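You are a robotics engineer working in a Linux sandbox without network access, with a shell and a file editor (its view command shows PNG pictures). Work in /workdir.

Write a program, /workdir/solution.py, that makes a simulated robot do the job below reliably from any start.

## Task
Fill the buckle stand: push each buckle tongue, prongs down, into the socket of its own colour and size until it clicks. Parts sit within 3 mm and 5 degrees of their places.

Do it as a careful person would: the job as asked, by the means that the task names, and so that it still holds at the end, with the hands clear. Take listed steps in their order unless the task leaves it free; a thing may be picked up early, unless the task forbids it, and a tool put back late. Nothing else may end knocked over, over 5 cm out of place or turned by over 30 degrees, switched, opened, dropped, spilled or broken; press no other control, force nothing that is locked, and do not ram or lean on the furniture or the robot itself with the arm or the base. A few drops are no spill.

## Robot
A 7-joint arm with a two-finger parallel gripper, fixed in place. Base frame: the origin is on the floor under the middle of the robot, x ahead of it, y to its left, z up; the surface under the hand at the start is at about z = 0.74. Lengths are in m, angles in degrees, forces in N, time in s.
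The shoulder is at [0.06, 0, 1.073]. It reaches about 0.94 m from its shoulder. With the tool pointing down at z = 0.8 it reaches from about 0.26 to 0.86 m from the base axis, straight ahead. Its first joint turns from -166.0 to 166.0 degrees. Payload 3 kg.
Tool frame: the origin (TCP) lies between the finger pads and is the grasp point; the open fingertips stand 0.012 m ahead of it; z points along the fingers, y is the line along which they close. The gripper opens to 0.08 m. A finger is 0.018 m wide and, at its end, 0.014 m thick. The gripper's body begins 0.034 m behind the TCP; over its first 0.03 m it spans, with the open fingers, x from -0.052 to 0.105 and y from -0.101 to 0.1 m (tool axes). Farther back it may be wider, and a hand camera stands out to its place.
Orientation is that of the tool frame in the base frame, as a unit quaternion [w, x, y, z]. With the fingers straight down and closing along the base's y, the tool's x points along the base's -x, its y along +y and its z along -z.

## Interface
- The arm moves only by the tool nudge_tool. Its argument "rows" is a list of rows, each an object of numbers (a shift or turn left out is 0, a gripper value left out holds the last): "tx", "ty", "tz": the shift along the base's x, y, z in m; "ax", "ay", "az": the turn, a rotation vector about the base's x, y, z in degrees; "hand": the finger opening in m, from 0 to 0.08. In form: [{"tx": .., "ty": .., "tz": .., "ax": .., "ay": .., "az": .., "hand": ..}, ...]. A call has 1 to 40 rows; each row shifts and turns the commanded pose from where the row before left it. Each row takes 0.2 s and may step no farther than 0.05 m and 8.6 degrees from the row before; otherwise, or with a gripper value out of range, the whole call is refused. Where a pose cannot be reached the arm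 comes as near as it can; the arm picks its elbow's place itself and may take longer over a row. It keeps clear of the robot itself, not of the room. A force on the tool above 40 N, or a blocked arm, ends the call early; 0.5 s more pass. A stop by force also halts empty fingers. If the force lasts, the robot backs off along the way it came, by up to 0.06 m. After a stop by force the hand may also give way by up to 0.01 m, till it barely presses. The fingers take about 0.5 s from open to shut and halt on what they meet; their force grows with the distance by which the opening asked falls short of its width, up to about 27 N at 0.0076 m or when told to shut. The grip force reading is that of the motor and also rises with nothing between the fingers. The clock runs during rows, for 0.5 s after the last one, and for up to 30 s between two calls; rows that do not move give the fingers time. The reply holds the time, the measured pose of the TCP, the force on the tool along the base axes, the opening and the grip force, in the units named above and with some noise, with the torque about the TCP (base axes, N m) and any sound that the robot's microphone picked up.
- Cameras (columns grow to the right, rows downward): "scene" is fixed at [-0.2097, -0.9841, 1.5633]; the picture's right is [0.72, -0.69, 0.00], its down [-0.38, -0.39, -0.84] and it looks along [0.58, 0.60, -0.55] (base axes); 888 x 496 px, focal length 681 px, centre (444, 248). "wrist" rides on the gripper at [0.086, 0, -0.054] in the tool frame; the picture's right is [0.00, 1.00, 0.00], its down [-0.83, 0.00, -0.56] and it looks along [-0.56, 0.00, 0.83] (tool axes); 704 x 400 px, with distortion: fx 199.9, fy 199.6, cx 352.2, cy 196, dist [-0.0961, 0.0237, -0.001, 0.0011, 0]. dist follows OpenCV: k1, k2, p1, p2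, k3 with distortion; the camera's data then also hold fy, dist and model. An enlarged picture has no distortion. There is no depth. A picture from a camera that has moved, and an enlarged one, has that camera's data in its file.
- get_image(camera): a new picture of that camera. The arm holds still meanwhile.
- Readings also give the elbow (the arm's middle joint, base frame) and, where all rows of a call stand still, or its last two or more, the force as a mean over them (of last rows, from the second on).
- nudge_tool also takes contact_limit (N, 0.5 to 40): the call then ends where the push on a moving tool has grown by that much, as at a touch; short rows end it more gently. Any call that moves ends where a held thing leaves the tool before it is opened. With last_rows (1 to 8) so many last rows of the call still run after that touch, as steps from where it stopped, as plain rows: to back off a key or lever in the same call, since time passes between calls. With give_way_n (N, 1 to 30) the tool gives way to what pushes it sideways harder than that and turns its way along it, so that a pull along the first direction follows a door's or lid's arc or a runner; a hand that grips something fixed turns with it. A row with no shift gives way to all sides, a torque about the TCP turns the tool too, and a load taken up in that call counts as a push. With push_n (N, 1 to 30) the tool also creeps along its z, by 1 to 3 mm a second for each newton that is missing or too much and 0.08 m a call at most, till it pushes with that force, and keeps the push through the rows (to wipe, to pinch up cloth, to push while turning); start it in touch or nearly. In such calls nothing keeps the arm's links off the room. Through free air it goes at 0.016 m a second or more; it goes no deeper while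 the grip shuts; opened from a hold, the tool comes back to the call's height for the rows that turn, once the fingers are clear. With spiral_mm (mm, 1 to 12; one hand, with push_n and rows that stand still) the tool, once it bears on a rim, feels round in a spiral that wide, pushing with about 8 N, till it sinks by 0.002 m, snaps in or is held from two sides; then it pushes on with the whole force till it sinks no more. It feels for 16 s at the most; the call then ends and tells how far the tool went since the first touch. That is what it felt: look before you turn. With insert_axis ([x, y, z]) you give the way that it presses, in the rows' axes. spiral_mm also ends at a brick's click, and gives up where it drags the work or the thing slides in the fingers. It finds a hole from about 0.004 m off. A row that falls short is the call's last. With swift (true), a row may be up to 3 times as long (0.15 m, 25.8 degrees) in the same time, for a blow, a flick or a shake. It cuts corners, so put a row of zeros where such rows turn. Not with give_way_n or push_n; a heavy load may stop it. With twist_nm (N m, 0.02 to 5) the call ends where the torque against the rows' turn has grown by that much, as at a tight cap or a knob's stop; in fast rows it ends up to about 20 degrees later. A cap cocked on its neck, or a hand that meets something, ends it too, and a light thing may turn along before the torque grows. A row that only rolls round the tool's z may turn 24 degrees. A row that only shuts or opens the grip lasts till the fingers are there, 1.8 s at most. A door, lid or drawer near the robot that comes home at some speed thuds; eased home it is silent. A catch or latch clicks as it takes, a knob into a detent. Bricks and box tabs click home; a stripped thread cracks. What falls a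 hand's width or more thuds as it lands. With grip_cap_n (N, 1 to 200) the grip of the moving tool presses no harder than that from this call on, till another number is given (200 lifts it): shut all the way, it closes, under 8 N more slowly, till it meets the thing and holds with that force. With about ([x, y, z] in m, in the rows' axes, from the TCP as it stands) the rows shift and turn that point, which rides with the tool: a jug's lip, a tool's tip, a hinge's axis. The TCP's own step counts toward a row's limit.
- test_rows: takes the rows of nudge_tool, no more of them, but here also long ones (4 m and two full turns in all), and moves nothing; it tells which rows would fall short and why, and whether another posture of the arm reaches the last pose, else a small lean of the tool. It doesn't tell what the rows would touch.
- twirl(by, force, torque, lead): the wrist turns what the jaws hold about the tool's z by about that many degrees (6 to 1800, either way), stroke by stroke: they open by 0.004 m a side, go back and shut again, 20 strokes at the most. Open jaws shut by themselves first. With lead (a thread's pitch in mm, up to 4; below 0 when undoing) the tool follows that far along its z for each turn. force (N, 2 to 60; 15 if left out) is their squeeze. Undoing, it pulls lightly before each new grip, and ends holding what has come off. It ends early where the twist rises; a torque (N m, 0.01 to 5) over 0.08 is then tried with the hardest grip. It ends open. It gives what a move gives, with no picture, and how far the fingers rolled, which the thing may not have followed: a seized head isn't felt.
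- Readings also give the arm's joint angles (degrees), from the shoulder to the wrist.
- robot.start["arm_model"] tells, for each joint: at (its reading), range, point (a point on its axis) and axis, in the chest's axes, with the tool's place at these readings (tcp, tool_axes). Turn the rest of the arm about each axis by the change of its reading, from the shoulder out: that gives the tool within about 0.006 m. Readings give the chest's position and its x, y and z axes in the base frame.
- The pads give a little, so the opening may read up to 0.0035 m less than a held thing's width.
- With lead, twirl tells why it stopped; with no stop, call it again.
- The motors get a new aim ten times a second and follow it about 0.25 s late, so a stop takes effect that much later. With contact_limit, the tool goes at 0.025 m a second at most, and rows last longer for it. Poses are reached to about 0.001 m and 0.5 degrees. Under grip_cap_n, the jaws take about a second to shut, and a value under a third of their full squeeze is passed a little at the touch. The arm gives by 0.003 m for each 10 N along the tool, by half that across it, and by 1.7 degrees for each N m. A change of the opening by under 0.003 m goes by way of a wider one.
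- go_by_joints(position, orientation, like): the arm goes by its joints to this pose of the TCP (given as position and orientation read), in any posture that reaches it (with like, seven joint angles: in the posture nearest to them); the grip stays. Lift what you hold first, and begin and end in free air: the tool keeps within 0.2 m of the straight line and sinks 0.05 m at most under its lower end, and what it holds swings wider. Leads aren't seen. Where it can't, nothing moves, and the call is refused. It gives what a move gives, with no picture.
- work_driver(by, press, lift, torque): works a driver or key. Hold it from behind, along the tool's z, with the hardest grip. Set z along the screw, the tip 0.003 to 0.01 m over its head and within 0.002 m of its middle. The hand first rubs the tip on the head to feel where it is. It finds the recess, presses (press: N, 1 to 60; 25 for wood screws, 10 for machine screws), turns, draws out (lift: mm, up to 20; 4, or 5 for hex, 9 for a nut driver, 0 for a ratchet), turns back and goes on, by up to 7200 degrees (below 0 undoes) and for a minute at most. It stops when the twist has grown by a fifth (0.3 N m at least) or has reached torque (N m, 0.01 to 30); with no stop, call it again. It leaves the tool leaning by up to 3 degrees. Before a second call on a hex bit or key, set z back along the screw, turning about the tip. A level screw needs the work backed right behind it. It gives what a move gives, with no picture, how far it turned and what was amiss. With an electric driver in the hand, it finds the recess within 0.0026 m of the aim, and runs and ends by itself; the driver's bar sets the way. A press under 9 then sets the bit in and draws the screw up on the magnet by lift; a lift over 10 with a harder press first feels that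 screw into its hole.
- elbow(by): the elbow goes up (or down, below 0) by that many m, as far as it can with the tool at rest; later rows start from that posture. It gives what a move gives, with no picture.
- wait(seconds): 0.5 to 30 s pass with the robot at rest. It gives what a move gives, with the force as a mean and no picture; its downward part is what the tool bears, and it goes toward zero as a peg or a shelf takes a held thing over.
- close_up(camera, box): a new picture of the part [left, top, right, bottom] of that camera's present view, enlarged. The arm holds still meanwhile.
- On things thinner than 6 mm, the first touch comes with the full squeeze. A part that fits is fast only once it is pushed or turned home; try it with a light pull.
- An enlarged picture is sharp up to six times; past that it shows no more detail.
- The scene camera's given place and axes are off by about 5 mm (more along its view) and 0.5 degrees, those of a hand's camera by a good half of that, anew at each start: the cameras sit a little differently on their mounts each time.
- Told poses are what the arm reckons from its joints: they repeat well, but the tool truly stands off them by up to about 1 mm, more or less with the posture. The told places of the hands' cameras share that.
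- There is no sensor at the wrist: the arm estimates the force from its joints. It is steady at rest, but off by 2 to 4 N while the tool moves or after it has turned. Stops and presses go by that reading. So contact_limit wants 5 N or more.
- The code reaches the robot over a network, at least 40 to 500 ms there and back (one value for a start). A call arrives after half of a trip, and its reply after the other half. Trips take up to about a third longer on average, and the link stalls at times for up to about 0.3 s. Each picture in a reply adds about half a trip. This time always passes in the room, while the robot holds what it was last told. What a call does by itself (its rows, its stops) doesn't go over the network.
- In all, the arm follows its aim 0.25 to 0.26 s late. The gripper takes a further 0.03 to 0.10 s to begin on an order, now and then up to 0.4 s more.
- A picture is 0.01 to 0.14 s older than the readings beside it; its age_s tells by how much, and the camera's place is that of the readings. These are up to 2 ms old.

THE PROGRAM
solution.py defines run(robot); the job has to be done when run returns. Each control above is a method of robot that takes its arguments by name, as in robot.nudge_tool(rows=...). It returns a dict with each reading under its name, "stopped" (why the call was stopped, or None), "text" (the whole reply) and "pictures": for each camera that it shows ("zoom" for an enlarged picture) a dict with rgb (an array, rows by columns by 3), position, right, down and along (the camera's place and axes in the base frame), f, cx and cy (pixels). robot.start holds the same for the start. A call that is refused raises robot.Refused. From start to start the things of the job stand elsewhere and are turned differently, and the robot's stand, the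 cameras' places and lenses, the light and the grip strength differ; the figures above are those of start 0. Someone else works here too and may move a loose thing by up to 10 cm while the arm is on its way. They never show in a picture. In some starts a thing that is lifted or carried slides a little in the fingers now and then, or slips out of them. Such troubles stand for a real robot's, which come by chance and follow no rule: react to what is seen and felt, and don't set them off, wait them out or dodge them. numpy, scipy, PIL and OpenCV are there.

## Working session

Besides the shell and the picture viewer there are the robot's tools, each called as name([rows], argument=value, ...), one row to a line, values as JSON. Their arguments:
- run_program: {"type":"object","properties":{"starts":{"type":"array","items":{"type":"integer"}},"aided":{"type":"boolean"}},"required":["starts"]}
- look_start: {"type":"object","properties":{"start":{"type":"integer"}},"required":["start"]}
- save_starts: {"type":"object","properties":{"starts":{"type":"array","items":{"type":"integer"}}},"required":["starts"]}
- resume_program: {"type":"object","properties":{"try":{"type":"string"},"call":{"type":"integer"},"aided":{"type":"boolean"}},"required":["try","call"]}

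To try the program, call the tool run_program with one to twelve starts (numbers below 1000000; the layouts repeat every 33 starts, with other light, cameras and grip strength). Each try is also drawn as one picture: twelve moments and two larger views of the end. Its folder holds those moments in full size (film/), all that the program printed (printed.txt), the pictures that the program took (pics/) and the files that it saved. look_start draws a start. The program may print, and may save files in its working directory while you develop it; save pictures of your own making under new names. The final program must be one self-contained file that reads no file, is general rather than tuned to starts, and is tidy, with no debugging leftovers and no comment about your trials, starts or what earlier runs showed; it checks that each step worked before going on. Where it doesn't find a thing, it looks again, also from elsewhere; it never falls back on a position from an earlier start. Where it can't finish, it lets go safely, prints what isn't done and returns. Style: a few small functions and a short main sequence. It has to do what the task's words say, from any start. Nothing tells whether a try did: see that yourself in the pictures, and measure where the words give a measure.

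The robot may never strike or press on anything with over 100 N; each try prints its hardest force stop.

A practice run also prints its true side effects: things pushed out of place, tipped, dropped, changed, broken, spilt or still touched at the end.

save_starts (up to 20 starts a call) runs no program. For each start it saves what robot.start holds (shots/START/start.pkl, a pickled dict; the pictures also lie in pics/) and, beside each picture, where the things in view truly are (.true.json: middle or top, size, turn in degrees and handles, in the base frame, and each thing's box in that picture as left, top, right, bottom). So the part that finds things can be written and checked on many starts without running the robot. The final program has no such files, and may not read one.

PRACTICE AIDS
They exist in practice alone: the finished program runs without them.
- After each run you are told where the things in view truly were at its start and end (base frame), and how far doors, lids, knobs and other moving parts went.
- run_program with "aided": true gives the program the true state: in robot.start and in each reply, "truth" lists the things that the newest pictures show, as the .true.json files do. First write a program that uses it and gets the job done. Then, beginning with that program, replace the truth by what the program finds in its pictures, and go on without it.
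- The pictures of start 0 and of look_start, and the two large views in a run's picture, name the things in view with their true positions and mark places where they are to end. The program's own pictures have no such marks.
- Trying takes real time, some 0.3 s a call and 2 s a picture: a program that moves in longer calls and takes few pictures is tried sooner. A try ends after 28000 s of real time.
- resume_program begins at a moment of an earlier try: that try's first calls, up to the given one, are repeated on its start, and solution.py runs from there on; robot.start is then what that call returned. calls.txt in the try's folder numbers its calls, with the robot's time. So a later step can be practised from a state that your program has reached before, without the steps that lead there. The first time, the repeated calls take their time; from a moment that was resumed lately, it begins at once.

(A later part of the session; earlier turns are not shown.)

```bash
cd /workdir && cat src/f_job.py
```

```text
# ---------------------------------------------------------------- looking round

def unhook(arm):
    """If the forearm lies behind the mast, swing it away, stretch it upward and bring it over."""
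    joints = arm.joints.copy()
    elbow, wrist = arm.model.forward(joints[None])[1][0, [3, 5], :2] - MAST
    if wrist[1] > 0 and np.linalg.det([elbow, wrist]) < 0.02:
        for moved, angles in (([0], joints[0] + 25), ([3, 5], (40, 20)), ([1, 2], 0)):
            joints[moved] = angles
            arm.swing(joints)


def find_fixtures(arm):
    """The stand and the leaflet.  If they aren't seen, the arm swings out of the way and it looks again."""
    home = arm.joints
    for swing, camera in itertools.product((0, 30, -30), ('scene', 'wrist')):
        if abs(arm.joints[0] - home[0] - swing) > 5:
            arm.swing(home + np.eye(7)[0] * swing)
        view = arm.look(camera)
        stand, score = stand_fit(view, [stand_guess(view)])
        if score > 0.5:
            stand, _ = stand_fit(arm.look(camera, apply(stand, stand_shape().corners)), [stand])
            leaflet = leaflet_guess(view, stand @ frame(turn=UP * 180 * (stand[:3, 1] @ stand[:3, 3] < 0)))
            if leaflet is not None:
                return camera, view.pose, stand, leaflet
    raise Trouble('the stand and its leaflet were not found')


def lookout(arm, room, across, turn):
    """Go where the hand camera overlooks the table in front of the stand."""
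    tool = room.leaflet @ frame((across, -0.16, 0.2), UP * (turn - 90)) @ frame(turn=(180, 0, 0))
    arm.travel(room, arm.model.postures(tool))


def viewpoints(arm, room):
    """Each camera in turn: first with the arm where it is, then with the arm at places along the table."""
    yield from ('wrist', 'scene')
    if not arm.load:
        arm.grip(0.08)
    for across, turn in ((0, 0), (-0.2, 30), (0.2, -30), (-0.2, -60), (0.2, 60)):
        with contextlib.suppress(Trouble):
            lookout(arm, room, across, turn)
            yield from ('wrist', 'scene')


def survey(arm):
    """Find the stand, the leaflet and the tongues, and true up both cameras on the stand."""
    unhook(arm)
    camera, eye, seen, leaflet = find_fixtures(arm)
    room, views = Room(level(seen), level(leaflet)), []
    for across, turn in ((-0.05, -50), (0, 0), (0.05, 50)):
        lookout(arm, room, across, turn)
        views.append(arm.look('wrist', apply(room.stand, stand_shape().corners)))
    arm.offsets['wrist'], room.stand = camera_offset(stand_sightings(views, room.stand))
    room.leaflet = level(room.stand @ inv(seen) @ leaflet)
    if camera == 'scene':
        arm.offsets['scene'] = inv(eye) @ room.stand @ inv(seen) @ eye
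    for camera in ('wrist', 'scene'):
        spot_tongues(arm, room, camera)
    return room


def spot_stand(room, view):
    """Note the stand's new place if that fits clearly better than the old one.  Returns whether all of it was seen."""
    reach = view.pixels(room.stand[:3, 3], 3 * MM)
    _, old = fit(view, stand_shape(room.filled), room.stand, (2, 2, 2, 0.3, 0.3, 0.5), reach)
    pose, score = stand_fit(view, [room.stand, stand_guess(view)], room.filled)
    seen = score > 0.6 and view.shows(pose, BASE) == 1
    if seen and score > old + 0.15:
        room.stand = level(pose)
    return seen


def spot_tongues(arm, room, camera, wanted=None):
    """Look once, and measure the wanted tongue and any that lies where none was known.  Returns whether it was seen."""
    view, found = arm.look(camera), False
    spot_stand(room, view)
    for buckle in [b for b in BUCKLES if b not in room.filled]:
        hidden = [apply(room.leaflet, LEAFLET), apply(room.stand, buckle.column(False))]
        if buckle.colour == 'black':
            hidden += [apply(room.stand, SHADED_BASE)] + [apply(arm.pose, tip) for tip in fingertips(arm.gap)]
        known = apply(room.loose[buckle], buckle.middle) if buckle in room.loose else room.stand[:3, 3]
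        places = [place for place, area in view.patches(buckle.colour, TABLE + buckle.thick / 2, hidden)
                  if 0.15 < area / buckle.width / (buckle.body + buckle.prong) < 3 and room.on_table(place)]
        for place in sorted(places, key=lambda place: norm(place - known))[:3]:
            if buckle is not wanted and buckle in room.loose and norm(place - known) < 0.02:
                break
            pose, score = tongue_guess(arm.look(camera, place + box((-40, 40), (-40, 40), (0,))), buckle, place)
            if score > 0.5:
                room.loose[buckle], found = pose, found or buckle is wanted
                room.seen_table.append(apply(pose, buckle.tongue.corners))
                break
    return found


def find_tongue(arm, room, buckle):
    if not any(spot_tongues(arm, room, camera, buckle) for camera in viewpoints(arm, room)):
        raise Trouble('the tongue was not found')


def find_stand(arm, room):
    if not any(spot_stand(room, arm.look(camera)) for camera in viewpoints(arm, room)):
        raise Trouble('the stand was not found')


def measure_held(arm):
    """Measure the tongue's pose in the hand, where it may have slid or turned between the pads."""
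    view, fits = arm.look('wrist', apply(arm.pose @ arm.held, arm.load.tongue.corners * 1.15)), []
    turns, slides = (0, 15, -15, 30, -30), (0, 0.007, -0.007)
    guesses = [arm.pose @ frame((x, 0, z), (0, turn, 0)) @ arm.held for turn in turns for x in slides for z in slides]
    guesses += [arm.pose @ frame(turn=arm.held[:3, 1] * turn) @ arm.held for turn in turns[1:]]
    for guess in guesses:
        fits.append(fit(view, arm.load.tongue, guess, (4, 4, 4, 6, 3, 3), view.pixels(guess[:3, 3], 3 * MM)))
        if best(fits)[1] > 0.75:
            break
    pose, score = best(fits)
    if score < 0.5:
        raise Trouble('it cannot be made out in the hand')
    arm.held = inv(arm.pose) @ pose


def measure_socket(arm, room, buckle):
    """Measure the stand around one socket.  Returns whether it is still where it was."""
    view = arm.look('wrist', apply(room.stand, box((-100, 100), (-30, 30), (20, 80)) + buckle.mouth * (1, 0, 0)))
    shape, unit = stand_shape(room.filled, base=False), view.pixels(apply(room.stand, buckle.mouth), 2.5 * MM)
    pose, score = best(fit(view, shape, room.stand, (3 * k, 3 * k, 1.5, 0.1, 0.1, 0.7 * k), unit * k) for k in (1, 3))
    if score > 0.5:
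        room.stand = pose
    return score > 0.5


# ---------------------------------------------------------------- the job

def pick(arm, room, buckle):
    """Pick a tongue up, once it has been seen from right above to lie where the grasp was planned."""
    if not spot_tongues(arm, room, 'scene', buckle):
        find_tongue(arm, room, buckle)
    for _ in range(5):
        planned = room.loose[buckle]
        tool, opening, postures = plan_pick(arm.model, room, buckle)
        if abs(arm.gap - min(opening, 0.08)) > 0.003:
            arm.grip(opening)
        arm.travel(room, postures)
        find_tongue(arm, room, buckle)
        height, tool = tool[2, 3], room.loose[buckle] @ inv(planned) @ tool
        tool[2, 3] = height
        if near(raised(tool, LIFT), arm.pose, 0.004, 4) and room.clearance(buckle)(descent(tool, opening)) > -0.002:
            break
    else:
        raise Trouble('the tongue keeps moving')
    arm.came_from = arm.joints
    arm.move(raised(tool, 0.025))
    if not arm.move(tool, 0.002, contact_limit=8) and not near(arm.pose, tool, 0.003, 3):
        raise Trouble('the hand touched something on its way down')
    arm.grip(0)
    if arm.gap < 0.006:
        raise Trouble('the fingers shut on nothing')
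    place = apply(room.loose[buckle], buckle.middle)
    pose, score = tongue_guess(arm.look('wrist', place + box((-35, 35), (-35, 35), (0,))), buckle, place)
    arm.load, arm.held = buckle, inv(arm.pose) @ (pose if score > 0.5 else room.loose[buckle])
    arm.move(raised(tool, LIFT))
    measure_held(arm)


def lay_down(arm, room, buckle):
    """Lay the held tongue on the table: where it is easy to pick up again, or else where it came from."""
    opening = min(arm.gap + 0.018, 0.08)
    with reporting(f'Laying the {buckle.colour} tongue down'):
        arm.travel(room, plan_lay_down(arm.model, room, buckle, arm.held, opening)
                   or plan_lay_down(arm.model, room, buckle, arm.held, opening, leans=()) or [arm.came_from])
    if arm.load:
        down = raised(arm.pose, TABLE - apply(arm.pose @ arm.held, buckle.tongue.corners)[:, 2].min())
        arm.move(raised(down, 0.008), 0.003, contact_limit=6)
        arm.move(raised(down, -0.003), 0.001, contact_limit=6)
        room.loose[buckle] = arm.pose @ arm.held
        arm.grip(opening)


def let_go(arm, room, buckle):
    """Put down what is still held, and lift the empty hand off the table."""
    if arm.load:
        lay_down(arm, room, buckle)
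    if arm.pose[2, 3] < TABLE + LIFT:
        if arm.gap < buckle.width + 0.005:
            arm.grip(buckle.width + 0.012)
        arm.move(raised(arm.pose, LIFT))


def align(arm, room, buckle):
    """Bring the prongs just above the socket.  Returns the tool pose at which the tongue is home."""
    for _ in range(6):
        measure_held(arm)
        if not suits_socket(arm.held):
            raise Trouble('the tongue has turned in the fingers')
        if not measure_socket(arm, room, buckle):
            arm.move(raised(arm.pose, LIFT))
            find_stand(arm, room)
            arm.travel(room, socket_approaches(arm.model, room, buckle, arm.held))
            continue
        home = room.seat(buckle, arm.held) @ inv(arm.held)
        hover = raised(home, buckle.prong + 0.006)
        if near(arm.aim, hover, 0.002, 1.5):
            return home
        arm.move(hover)
    raise Trouble('the tongue does not settle over its socket')


def enter(arm, room, buckle, home):
    """Feel the prongs into the socket's mouth.  Returns whether they are in."""
    for aside in (0, 0.8, -0.8, 1.6, -1.6):
        line = frame(room.stand[:3, 1] * aside * MM) @ home
        arm.move(raised(line, buckle.prong + 0.003))
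        arm.move(raised(line, buckle.prong - 0.012), 0.002, contact_limit=7)
        if arm.pose[2, 3] < home[2, 3] + buckle.prong - 0.006:
            return True
    return False


def press(arm, home):
    """Push the tongue down by stages until it clicks, and try it with a light pull.  Returns whether it is fast."""
    arm.latched = False
    for depth in np.arange(0.002, 0.02, 0.004):
        arm.move(raised(arm.aim, home[2, 3] - depth - arm.aim[2, 3]), 0.003, contact_limit=25)
        if arm.latched or arm.force[2] > 25:
            break
    seated = arm.pose
    arm.move(raised(seated, 0.001), 0.001)
    risen = arm.pose[2, 3] - seated[2, 3]
    arm.move(seated)
    return arm.latched and risen < 0.0007


def release(arm, buckle):
    """Open the hand and draw it back.  Returns whether the catch has held."""
    arm.grip(buckle.width + 0.008)
    arm.move(arm.aim @ frame(UP * -0.05))
    return arm.latched


def push_home(arm, room, buckle):
    """Make one try at the socket.  Returns whether the tongue is fast in it, with the hand drawn back."""
    try:
        home = align(arm, room, buckle)
        return enter(arm, room, buckle, home) and press(arm, home) and release(arm, buckle)
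    except Trouble:
        if arm.load:
            raise
        return False


def draw_out(arm, room, buckle):
    """Lift a tongue that is not fast out of its socket, gripping it again if it has left the hand."""
    home = room.seat(buckle, arm.held) @ inv(arm.held)
    if not arm.load:
        arm.grip(buckle.width + 0.008)
        arm.move(home, 0.005, contact_limit=8)
        arm.grip(0)
        arm.load = buckle
    arm.move(raised(arm.pose, home[2, 3] + buckle.prong + 0.01 - arm.pose[2, 3]), 0.005)


def insert(arm, room, buckle):
    """Put the held tongue into its socket until it is fast."""
    for _ in range(TRIES):
        if push_home(arm, room, buckle):
            room.filled.append(buckle)
            del room.loose[buckle]
            return
        draw_out(arm, room, buckle)
    raise Trouble('it does not click home')


def fill(arm, room, buckle):
    """Pick a tongue up and, if the hand can take it there as it is held, put it into its socket."""
    pick(arm, room, buckle)
    postures = socket_approaches(arm.model, room, buckle, arm.held)
    if postures:
        arm.travel(room, postures)
        insert(arm, room, buckle)


def attempt(step, arm, room, buckle):
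    """Try a step with one tongue.  If that is still held afterwards, it is laid where it is easier to grip."""
    for action in (step, let_go):
        with reporting(f'The {buckle.colour} tongue'):
            action(arm, room, buckle)


def run(robot):
    arm, filled = Arm(robot), []
    with reporting('Stopped'):
        room = survey(arm)
        filled = room.filled
        for buckle in BUCKLES:
            if hemmed_in(arm.model, room, buckle):
                attempt(pick, arm, room, buckle)
        for _ in range(ROUNDS):
            for buckle, _ in itertools.product(BUCKLES, range(TRIES)):
                if buckle not in filled:
                    attempt(fill, arm, room, buckle)
            lookout(arm, room, 0, 0)
            if len(filled) == len(BUCKLES):
                break
    missing = ', '.join(buckle.colour for buckle in BUCKLES if buckle not in filled)
    print(f'Not done. Sockets still to fill: {missing}.' if missing else 'All five tongues are home.')
```

```bash
cd /workdir && cat src/a_core.py src/b_find.py
```

```text
"""Fill the buckle stand.

The tongues lie flat and have to go in prongs down.  Each is gripped across its body with the
hand leaning 45 degrees, so that a quarter turn sets it upright with the hand leaning clear of the
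stand.  Tongue and socket are then measured in the same hand-camera pictures, by fitting their
outlines, and the tongue is pushed home.  Poses are 4 x 4 matrices; lengths are in metres.
"""
import contextlib
import copy
import itertools

import cv2
import numpy as np
from scipy.ndimage import gaussian_filter1d, map_coordinates
from scipy.optimize import least_squares
from scipy.spatial import ConvexHull
from scipy.spatial.transform import Rotation

MM = 0.001
TABLE = 0.74
LIFT = 0.05  # the hand comes straight down from this height, and goes back up to it
ROUNDS, TRIES = 2, 4
# The ways to grip a resting tongue, the best first; see grasp().
LEANS = (45, 50, 38, 32, 0, 15, 25, -15, -25)
SKEWS = (0, 90, 15, -15, 75, -75, 30, -30, 60, -60, 45, -45)
PLAYS = ((9, 9), (5, 5), (5, 21), (21, 5))
UP = np.array([0.0, 0.0, 1.0])
inv, norm = np.linalg.inv, np.linalg.norm


class Trouble(Exception):
    """A step did not work."""


class Refusal(Trouble):
    """The robot refused a call."""


@contextlib.contextmanager
def reporting(subject):
    """Print a trouble and go on."""
    try:
        yield
    except Trouble as trouble:
        print(f'{subject}: {trouble}')


# ---------------------------------------------------------------- geometry

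def frame(place=(0, 0, 0), turn=(0, 0, 0)):
    """The pose at a place, turned by a rotation vector in degrees."""
    pose = np.eye(4)
    pose[:3, :3] = cv2.Rodrigues(np.radians(np.array(turn, float)))[0]
    pose[:3, 3] = place
    return pose


def pose_from(place, axes):
    pose = frame(place)
    pose[:3, :3] = Rotation.from_matrix(np.transpose(axes)).as_matrix()
    return pose


def apply(pose, points):
    return np.asarray(points) @ pose[:3, :3].T + pose[:3, 3]


def placed(pose, spheres):
    return np.c_[apply(pose, spheres[:, :3]), spheres[:, 3]]


def raised(pose, height):
    return frame(UP * height) @ pose


def turn_between(a, b):
    """The rotation vector, in base axes and degrees, that takes pose a to pose b."""
    return Rotation.from_matrix(b[:3, :3] @ a[:3, :3].T).as_rotvec(degrees=True)


def near(a, b, distance, angle):
    return norm((a - b)[:3, 3]) < distance and norm(turn_between(a, b)) < angle


def level(pose, height=TABLE):
    """The pose without its tilt, at this height."""
    return frame((*pose[:2, 3], height), UP * np.degrees(np.arctan2(pose[1, 0], pose[0, 0])))


def box(x, y, z):
    """The corners of a box with limits in mm."""
    return np.array(list(itertools.product(x, y, z))) * MM


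def slab(outline, half):
    """The corners of a plate with an (x, z) outline and a half thickness in mm."""
    return np.array([(x, y, z) for x, z in outline for y in (-half, half)]) * MM


class Shape:
    """Convex solids (colour, corners), with points along the edges of the traced ones.

    A face seen at a glancing angle, with a sine under the gloss, mirrors its surroundings and counts as not seen.
    It takes an outline of some least length to tell the shape from other things.
    """

    def __init__(self, traced, plain=(), spacing=MM, gloss=0, least=0):
        self.solids, self.gloss, self.fewest = list(traced) + list(plain), gloss, least / spacing
        self.corners = np.vstack([corners for _, corners in self.solids])
        hulls = [ConvexHull(corners) for _, corners in self.solids]
        self.faces = [np.unique(hull.equations.round(7), axis=0) for hull in hulls]
        rows = []
        for index, hull in enumerate(hulls[:len(traced)]):
            for face, slot in np.ndindex(hull.neighbors.shape):
                other = hull.neighbors[face, slot]
                one, two = hull.equations[[face, other], :3]
                if other > face and one @ two < 0.9999:
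                    a, b = hull.points[np.delete(hull.simplices[face], slot)]
                    count = int(norm(b - a) / spacing)
                    rows += [[index, *(a + (b - a) * (k + 0.5) / count), *(b - a), *one, *two]
                             for k in range(count)]
        rows = np.array(rows)
        self.owner = rows[:, 0].astype(int)
        self.points, self.along, self.one, self.two = np.split(rows[:, 1:], 4, axis=1)
        self.colours = np.array([colour for colour, _ in self.solids])[self.owner]

    def outline(self, eye):
        """The edge points where a colour ends as seen from the eye, and their outward directions."""
        rays = self.points - eye
        one, two = (-(rays * n).sum(1) / norm(rays, axis=1) for n in (self.one, self.two))
        ids = np.flatnonzero((np.maximum(one, two) > 1.3 * self.gloss) & (np.minimum(one, two) < self.gloss))
        front = np.where((one > two)[ids, None], self.one[ids], self.two[ids])
        back = (self.one + self.two)[ids] - front
        back -= front * (back * front).sum(1)[:, None]
        out = np.cross(rays[ids], self.along[ids])
        out *= (np.sign((out * back).sum(1)) / norm(out, axis=1))[:, None]
        rays, seen = rays[ids] + out * 0.6 * MM, np.ones(len(ids), bool)
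        for index, faces in enumerate(self.faces):
            slope = rays @ faces[:, :3].T + 1e-12
            hit = -(faces[:, :3] @ eye + faces[:, 3]) / slope
            enter = np.where(slope < 0, hit, -np.inf).max(1)
            crossed = (enter < np.where(slope > 0, hit, np.inf).min(1)) & (self.owner[ids] != index)
            seen &= ~(crossed & ((enter < 1.002) | (self.colours[ids] == self.solids[index][0])))
        return ids[seen], out[seen]


# ---------------------------------------------------------------- the parts

class Buckle:
    """One buckle size.  Tongue axes: x across, y through, z from the shoulder away from the prongs."""

    def __init__(self, colour, width, slot):
        k, h = (width - 40) / 18, width / 2
        self.colour, self.width = colour, width * MM
        half, body, prong, barb = 6.25 + 0.93 * k, 24.2 + 2.4 * k, 30 + 8.4 * k, 12.95 + 3.5 * k
        rim, wall = 72.7 + 9.4 * k, 6.7 + 1.15 * k
        self.thick, self.body, self.prong = (13.5 + 2 * k) * MM, body * MM, prong * MM
        self.mouth, self.middle = np.array([slot, 0, rim]) * MM, UP * (body - prong) / 2 * MM
        guide = [(2.56 + 0.8 * k, 1), (2.56 + 0.8 * k, -23.15 - 6.6 * k), (1.17 + 0.4 * k, -25.85 - 7.2 * k)]
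        stem = [(h - 2.72, 1), (h - 5.6, 1), (h - 5.26, -barb - 1), (h - 2.72, -barb - 1)]
        head = [(h - 5.26, -barb), (h - 0.46, -14.25 - 3.9 * k), (h - 0.58, -19.55 - 5.35 * k),
                (h - 3.38, -26 - 7.3 * k), (h - 5.95, -prong), (h - 8.95 - 1.3 * k, -prong),
                (h - 8.2 - 1.1 * k, -17.85 - 4.7 * k)]
        side = [box((h - 3.9, h), (-half, half), (0, body)), slab(stem, 3.95 + 0.8 * k), slab(head, 3.95 + 0.8 * k)]
        solids = [box((-h, h), (-half, half), (0, 6.1)), box((-h, h), (-half, half), (body - 4.2, body)),
                  box((2 - h, h - 2), (-5.7, 5.7), (11.35 + 1.2 * k, 15.6 + k)),
                  slab(guide + [(-x, z) for x, z in guide], 4.2 + k)] + side + [s * (-1, 1, 1) for s in side]
        solids = [(colour, s * (1 - 0.55 / width)) for s in solids]  # rounded edges make the outline a little smaller
        self.tongue = Shape(solids, spacing=0.8 * MM, gloss=0.25, least=3.3 * self.width)
        across, through, waist = (slot - h + 0.3, slot + h - 0.3), (-wall, wall), h - 4 - 0.6 * k
        self.socket = [(colour, box(across, through, z)) for z in ((60.4 + 5.9 * k, rim), (38.2, 43))]
        self.waist = (colour, box((slot - waist, slot + waist), through, (24, rim - 10)))

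    def column(self, filled):
        """The corners of a box around the socket, and around its tongue once that is in."""
        half, top = self.width / 2 / MM, (self.mouth[2] + self.body * filled) / MM
        return box((-half, half), (-8, 8), (0, top)) + self.mouth * (1, 0, 0)


BUCKLES = [Buckle('orange', 28, -132.5), Buckle('green', 33, -80), Buckle('red', 40, -21.5),
           Buckle('blue', 46, 43.5), Buckle('black', 58, 117.5)]
FLAT = frame(turn=(90, 0, 0))
# How a tongue may rest: flat, on its side or an end, or leaning on something.  With each go the play of the fit,
# the number of headings to try and the credit that a match gets.
RESTS = [(FLAT, (4, 1.5, 4, 0.3, 6, 0.3), 6, 1), (frame(turn=(0, 90, 0)), (1.5, 4, 4, 6, 0.3, 0.3), 3, 0.75)]
RESTS += [(frame(turn=(turn, 0, 0)), (4, 4, 1.5, 0.3, 0.3, 6), 2, 0.75) for turn in (0, 180)]
RESTS += [(frame(turn=np.array(axis) * turn) @ FLAT, (3, 1.5, 3, 8, 6, 8), 2, 0.7)
          for axis in ((1, 0, 0), (0, 1, 0)) for turn in (30, -30)]
BASE = box((-164.2, 164.2), (-39.4, 39.4), (3, 24))
SHADED_BASE = box((-169, 169), (-44, 44), (0, 25))
LEAFLET = np.array([(x, y, z) for y, z in ((0, 2), (147, 265), (193, 0)) for x in (-210, 210)]) * MM
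WALL = box((-2000, 2000), (195, 500), (-700, 1500))
TABLE_TOP = box((-2000, 2000), (-2000, 2000), (-100, 0))
ICONS = [('orange', -50.5, 212), ('green', 50.5, 212), ('red', 151.5, 212), ('blue', -151.5, 79),
         ('orange', -15, 265), ('green', 86, 265), ('red', 187, 265), ('blue', -116, 133)]


def stand_shape(filled=(), base=True):
    seated = [(b.colour, box((-b.width / 2 / MM, b.width / 2 / MM), (-7, 7), (0, b.body / MM)) + b.mouth)
              for b in filled]
    return Shape([s for b in BUCKLES for s in b.socket] + [('black', BASE)] * base,
                 [b.waist for b in BUCKLES] + seated + [('black', BASE)] * (not base), spacing=1.5 * MM)


# ---------------------------------------------------------------- pictures

TINTS = {'orange': (1, 0, -1), 'green': (-0.6, 1, -0.4), 'red': (1, -0.8, -0.2), 'blue': (-0.8, -0.2, 1)}
HUES = {'orange': (22, 10, 0.5), 'green': (126, 25, 0.3), 'red': (1, 11, 0.45), 'blue': (222, 15, 0.4)}


class View:
    """A picture without distortion, white-balanced, with its camera's pose."""

    def __init__(self, picture, correction=np.eye(4)):
        self.pose = pose_from(picture['position'], [picture[axis] for axis in ('right', 'down', 'along')]) @ correction
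        self.focal, self.centre = picture['f'], np.array([picture['cx'], picture['cy']])
        rgb = cv2.GaussianBlur(picture['rgb'].astype('f4'), (0, 0), 0.8)
        some = rgb[::4, ::4].reshape(-1, 3)
        paleness = 2 * some.min(1) - some.max(1)
        self.rgb = rgb * (0.6 / np.median(some[paleness >= np.percentile(paleness, 60)], axis=0).clip(1))
        self.light = self.rgb.mean(2)
        self.size = np.array(self.light.shape[::-1])
        self.maps = {}

    def strength(self, colour):
        """A map that is high on things of this colour, whatever their shading."""
        if colour not in self.maps:
            self.maps[colour] = (0.5 * (self.rgb @ np.float32(TINTS[colour])) / (self.light + 0.12)
                                 if colour in TINTS else -0.35 * np.log(self.light + 0.06))
        return self.maps[colour]

    def mask(self, colour):
        """1 on the pixels of this colour, else 0."""
        hue, saturation, value = cv2.split(cv2.cvtColor(np.float32(self.rgb), cv2.COLOR_RGB2HSV))
        if colour not in HUES:
            return np.uint8((value < 0.24) & (saturation * value < 0.045))
        middle, spread, least = HUES[colour]
        return np.uint8((np.abs((hue - middle + 180) % 360 - 180) < spread) & (saturation > least)
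                        & (saturation * value > 0.045))

    def patches(self, colour, height, hidden=()):
        """The place at this height, and the area, of each patch of a colour outside the hidden solids."""
        mask = cv2.morphologyEx(self.mask(colour), cv2.MORPH_CLOSE, np.ones((3, 3)))
        for corners in hidden:
            cv2.fillConvexPoly(mask, cv2.convexHull(np.int32(self.project(np.eye(4), corners))), 0)
        stats, centres = (part[1:] for part in cv2.connectedComponentsWithStats(mask)[2:])
        rays = np.c_[(centres + 0.5 - self.centre) / self.focal, np.ones(len(centres))] @ self.pose[:3, :3].T
        depths = (height - self.pose[2, 3]) / np.minimum(rays[:, 2], -1e-3)
        return zip(self.pose[:3, 3] + rays * depths[:, None], stats[:, 4] * (depths / self.focal) ** 2)

    def sample(self, image, pose, points):
        return map_coordinates(image, self.project(pose, points).T[::-1] - 0.5, order=1, mode='nearest')

    def pixels(self, place, length):
        """How many pixels a length at this place takes up."""
        return max(3, length * self.focal / norm(place - self.pose[:3, 3]))

    def project(self, pose, points):
        seen = apply(inv(self.pose) @ pose, points)
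        return seen[:, :2] / seen[:, 2:].clip(0.01) * self.focal + self.centre

    def shows(self, pose, points):
        """The share of the points that lie within the picture."""
        pixels = self.project(pose, points)
        return ((pixels > 0) & (pixels < self.size)).all(1).mean()

    def edges(self, shape, pose, reach):
        """For the outline's points: ids, pixels, normals, and the offset and weight of the edge found."""
        ids, out = shape.outline((inv(pose) @ self.pose)[:3, 3])
        pixels = self.project(pose, shape.points[ids])
        inside = ((pixels > 3) & (pixels < self.size - 3)).all(1)
        ids, out, pixels = ids[inside], out[inside], pixels[inside]
        normals = (self.project(pose, shape.points[ids] + shape.along[ids] * 0.001) - pixels)[:, ::-1] * (1, -1)
        outward = self.project(pose, shape.points[ids] + out * 0.1 * MM) - pixels
        normals *= (np.sign((normals * outward).sum(1)) / norm(normals, axis=1).clip(1e-9))[:, None]
        steps = np.arange(-reach - 2, reach + 2.1, 0.5)
        probes = pixels[:, None] + steps[:, None] * normals[:, None] - 0.5
        profile = np.zeros(probes.shape[:2])
        for colour in set(shape.colours[ids]):
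            own = shape.colours[ids] == colour
            profile[own] = map_coordinates(self.strength(colour), [probes[own, :, 1], probes[own, :, 0]],
                                           order=1, mode='nearest')
        fall = -2 * gaussian_filter1d(profile, 1.5, axis=1, order=1)
        before, here, after = fall[:, :-2], fall[:, 1:-1], fall[:, 2:]
        merit = ((here >= before) & (here > after)) * here.clip(0, 0.08) * np.exp(-0.5 * (steps[1:-1] / reach) ** 2)
        best = np.arange(len(ids)), merit.argmax(1)
        bend = np.minimum(before - 2 * here + after, -1e-9)[best]
        offsets = steps[1:-1][best[1]] + 0.25 * ((before - after)[best] / bend).clip(-1, 1)
        weights = ((here[best] - 0.01) / 0.04).clip(0, 1) * (merit[best] > 0)
        return ids, pixels, normals, offsets, weights


def fit(view, shape, pose, free, reach=12):
    """Move the pose until the shape's outline lies on the picture's edges.

    free gives, per own axis of the shape, how far it may plausibly shift (mm) and turn (degrees);
    reach is the first search range in pixels.  Returns the pose and the share of the outline matched.
    """
    units, moved = np.array(free) * [MM, MM, MM, 1, 1, 1], np.zeros(6)
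    nudges = [frame(step[:3], step[3:]) for step in np.diag(units) * 1e-3]
    for span in np.repeat(np.geomspace(reach, 2.5, 4), 3):
        ids, pixels, normals, offsets, weights = view.edges(shape, pose, span)
        if weights.sum() < 15:
            return pose, 0.0
        slopes = np.array([((view.project(pose @ nudge, shape.points[ids]) - pixels) * normals).sum(1) * 1e3
                           for nudge in nudges] + [np.full(len(ids), 0.5)]).T
        trust = weights / (1 + (offsets / (0.3 * span)) ** 2) / span ** 2
        step = np.linalg.solve(slopes.T @ (slopes * trust[:, None]) + np.eye(7),
                               slopes.T @ (trust * offsets) - np.r_[moved, 0])[:6]
        moved += step
        pose = pose @ frame((step * units)[:3], (step * units)[3:])
    return pose, np.sum((weights > 0.2) & (np.abs(offsets) < 1.5)) / max(len(ids), shape.fewest)


def best(fits):
    return max(fits, key=lambda fitted: fitted[1])


def stand_guess(view):
    """A rough pose of the stand from its row of coloured sockets, or None."""
    coloured, best, best_score = BUCKLES[:4], None, 0.5
    masks = {b.colour: cv2.dilate(view.mask(b.colour), np.ones((3, 3))) for b in BUCKLES}
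    marks = [(b.colour, box((-8, 0, 8), (0,), (-20, -12, -4)) + b.mouth) for b in BUCKLES]
    marks.append(('black', box(range(-150, 151, 30), (-30, 30), (20,))))
    spots = [(b, place) for b in coloured for place, area in view.patches(b.colour, TABLE + b.mouth[2] - 0.018)
             if 1e-4 < area < 5e-3]
    for (one, here), (two, there) in itertools.combinations(spots, 2):
        span, way = two.mouth[0] - one.mouth[0], (there - here)[:2]
        if span > 0 and abs(norm(way) - span) < 0.02:
            pose = frame((*(here + there)[:2] / 2, TABLE), UP * np.degrees(np.arctan2(way[1], way[0])))
            pose = pose @ frame((-(one.mouth[0] + two.mouth[0]) / 2, 0, 0))
            score = np.mean([view.sample(masks[colour], pose, points).mean() for colour, points in marks])
            if score > best_score:
                best, best_score = pose, score
    return best


def leaflet_guess(view, front):
    """The pose of the leaflet's lower edge behind the stand, from its printed tongues, or None."""
    poses = np.array([front @ frame((x * MM, y * MM, 0), UP * turn) for x in range(-160, 161, 4)
                      for y in range(40, 161, 4) for turn in range(-25, 26)])
    matches = []
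    for colour, across, up in ICONS:
        places = poses[:, :3] @ (across * MM, up * 0.488 * MM, (2 + up * 0.873) * MM, 1)
        matches.append(view.sample(cv2.GaussianBlur(view.strength(colour), (0, 0), 1.5), np.eye(4), places))
    scores = np.mean(np.sqrt(np.clip(matches, 0, 0.3)), axis=0)
    return poses[scores.argmax()] if scores.max() > 0.25 else None


def resting(buckle, rotation, place):
    """The tongue's pose with this rotation, on the table, its middle over the place."""
    pose = frame((*place[:2], 0)) @ rotation @ frame(-buckle.middle)
    return raised(pose, TABLE - apply(pose, buckle.tongue.corners)[:, 2].min())


def sharp(image):
    """The image without its soft shading."""
    return image - 0.9 * cv2.GaussianBlur(image, (0, 0), 3)


def silhouette_matches(view, buckle, place, rest):
    """Poses near the place of a tongue that rests this way up, the likeliest first."""
    cell, eye, matches = 1.25 * MM, view.pose[:3, 3], []
    grid = place + np.c_[np.mgrid[-60:60, -60:60].T.reshape(-1, 2), np.zeros(14400)] * cell
    plan = sharp(np.float32(view.sample(view.strength(buckle.colour), np.eye(4), grid).reshape(120, 120)))
    for turn in range(0, 360, 10):
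        pose, shadow = resting(buckle, frame(turn=UP * turn) @ rest, place), np.zeros((80, 80), 'f4')
        for _, corners in buckle.tongue.solids:
            rays = apply(pose, corners) - eye
            cells = (eye + rays * (place[2] - eye[2]) / rays[:, 2:] - place)[:, :2] / cell + 40
            cv2.fillConvexPoly(shadow, cv2.convexHull(np.int32(cells.round())), 1)
        _, likeness, _, (x, y) = cv2.minMaxLoc(cv2.matchTemplate(plan, sharp(shadow), cv2.TM_CCOEFF_NORMED))
        matches.append((likeness, frame(((x - 20) * cell, (y - 20) * cell, 0)) @ pose))
    return [pose for _, pose in sorted(matches, key=lambda match: -match[0])]


def tongue_guess(view, buckle, place):
    """The pose of a tongue that rests near the place, and the share of its outline that is matched."""
    fits, reach = [], view.pixels(place, 3 * MM)
    for rest, free, count, credit in RESTS:
        guesses = silhouette_matches(view, buckle, place, rest)[:count]
        pose, _ = best(fit(view, buckle.tongue, guess, free, reach) for guess in guesses)
        pose, score = best(fit(view, buckle.tongue, pose @ frame(UP * z), free, reach) for z in (0, 0.004, -0.004))
        fits.append((pose, score * credit * view.shows(pose, buckle.tongue.corners) ** 0.3))
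        if best(fits)[1] > 0.65:
            break
    return best(fits)


def stand_fit(view, guesses, filled=()):
    """The stand's pose, fitted from the best of some rough ones, and the share of its outline that is matched."""
    shape, fits = stand_shape(filled), [(None, 0)]
    for pose in [guess for guess in guesses if guess is not None]:
        for reach in (0.015, 0.006, 0.003):
            pose, score = fit(view, shape, pose, (10, 10, 4, 0.3, 0.3, 2), view.pixels(pose[:3, 3], reach))
        fits.append((pose, score))
    return best(fits)


def stand_sightings(views, guess):
    """The (camera, stand) pose pairs of the views that agree with the clearest one about the stand's height."""
    clearest, _ = best(stand_fit(view, [guess, stand_guess(view)]) for view in views)
    fits = [(view.pose, *stand_fit(view, [clearest])) for view in views]
    sightings = [(eye, stand) for eye, stand, score in fits if score > 0.6 and abs((stand - clearest)[2, 3]) < 4 * MM]
    if not sightings:
        raise Trouble('the hand camera does not see the stand')
    return sightings


def camera_offset(sightings):
    """How the camera sits off its given pose, and the stand's pose, from (camera, stand) pose pairs."""

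    def poses(x):
        return frame(x[:3] * 3 * MM, x[3:6] * 0.3), level(sightings[0][1]) @ frame((x[6] * MM, x[7] * MM, 0), UP * x[8])

    def errors(x):
        offset, stand = poses(x)
        misses = [inv(stand) @ camera @ offset @ inv(camera) @ seen for camera, seen in sightings]
        shifts = [miss[:3, 3] / (0.5 * MM) for miss in misses]
        turns = [turn_between(np.eye(4), miss) / (0.6, 0.2, 0.2) for miss in misses]
        return np.concatenate([x[:6]] + shifts + turns)

    return poses(least_squares(errors, np.zeros(9), loss='soft_l1').x)
```

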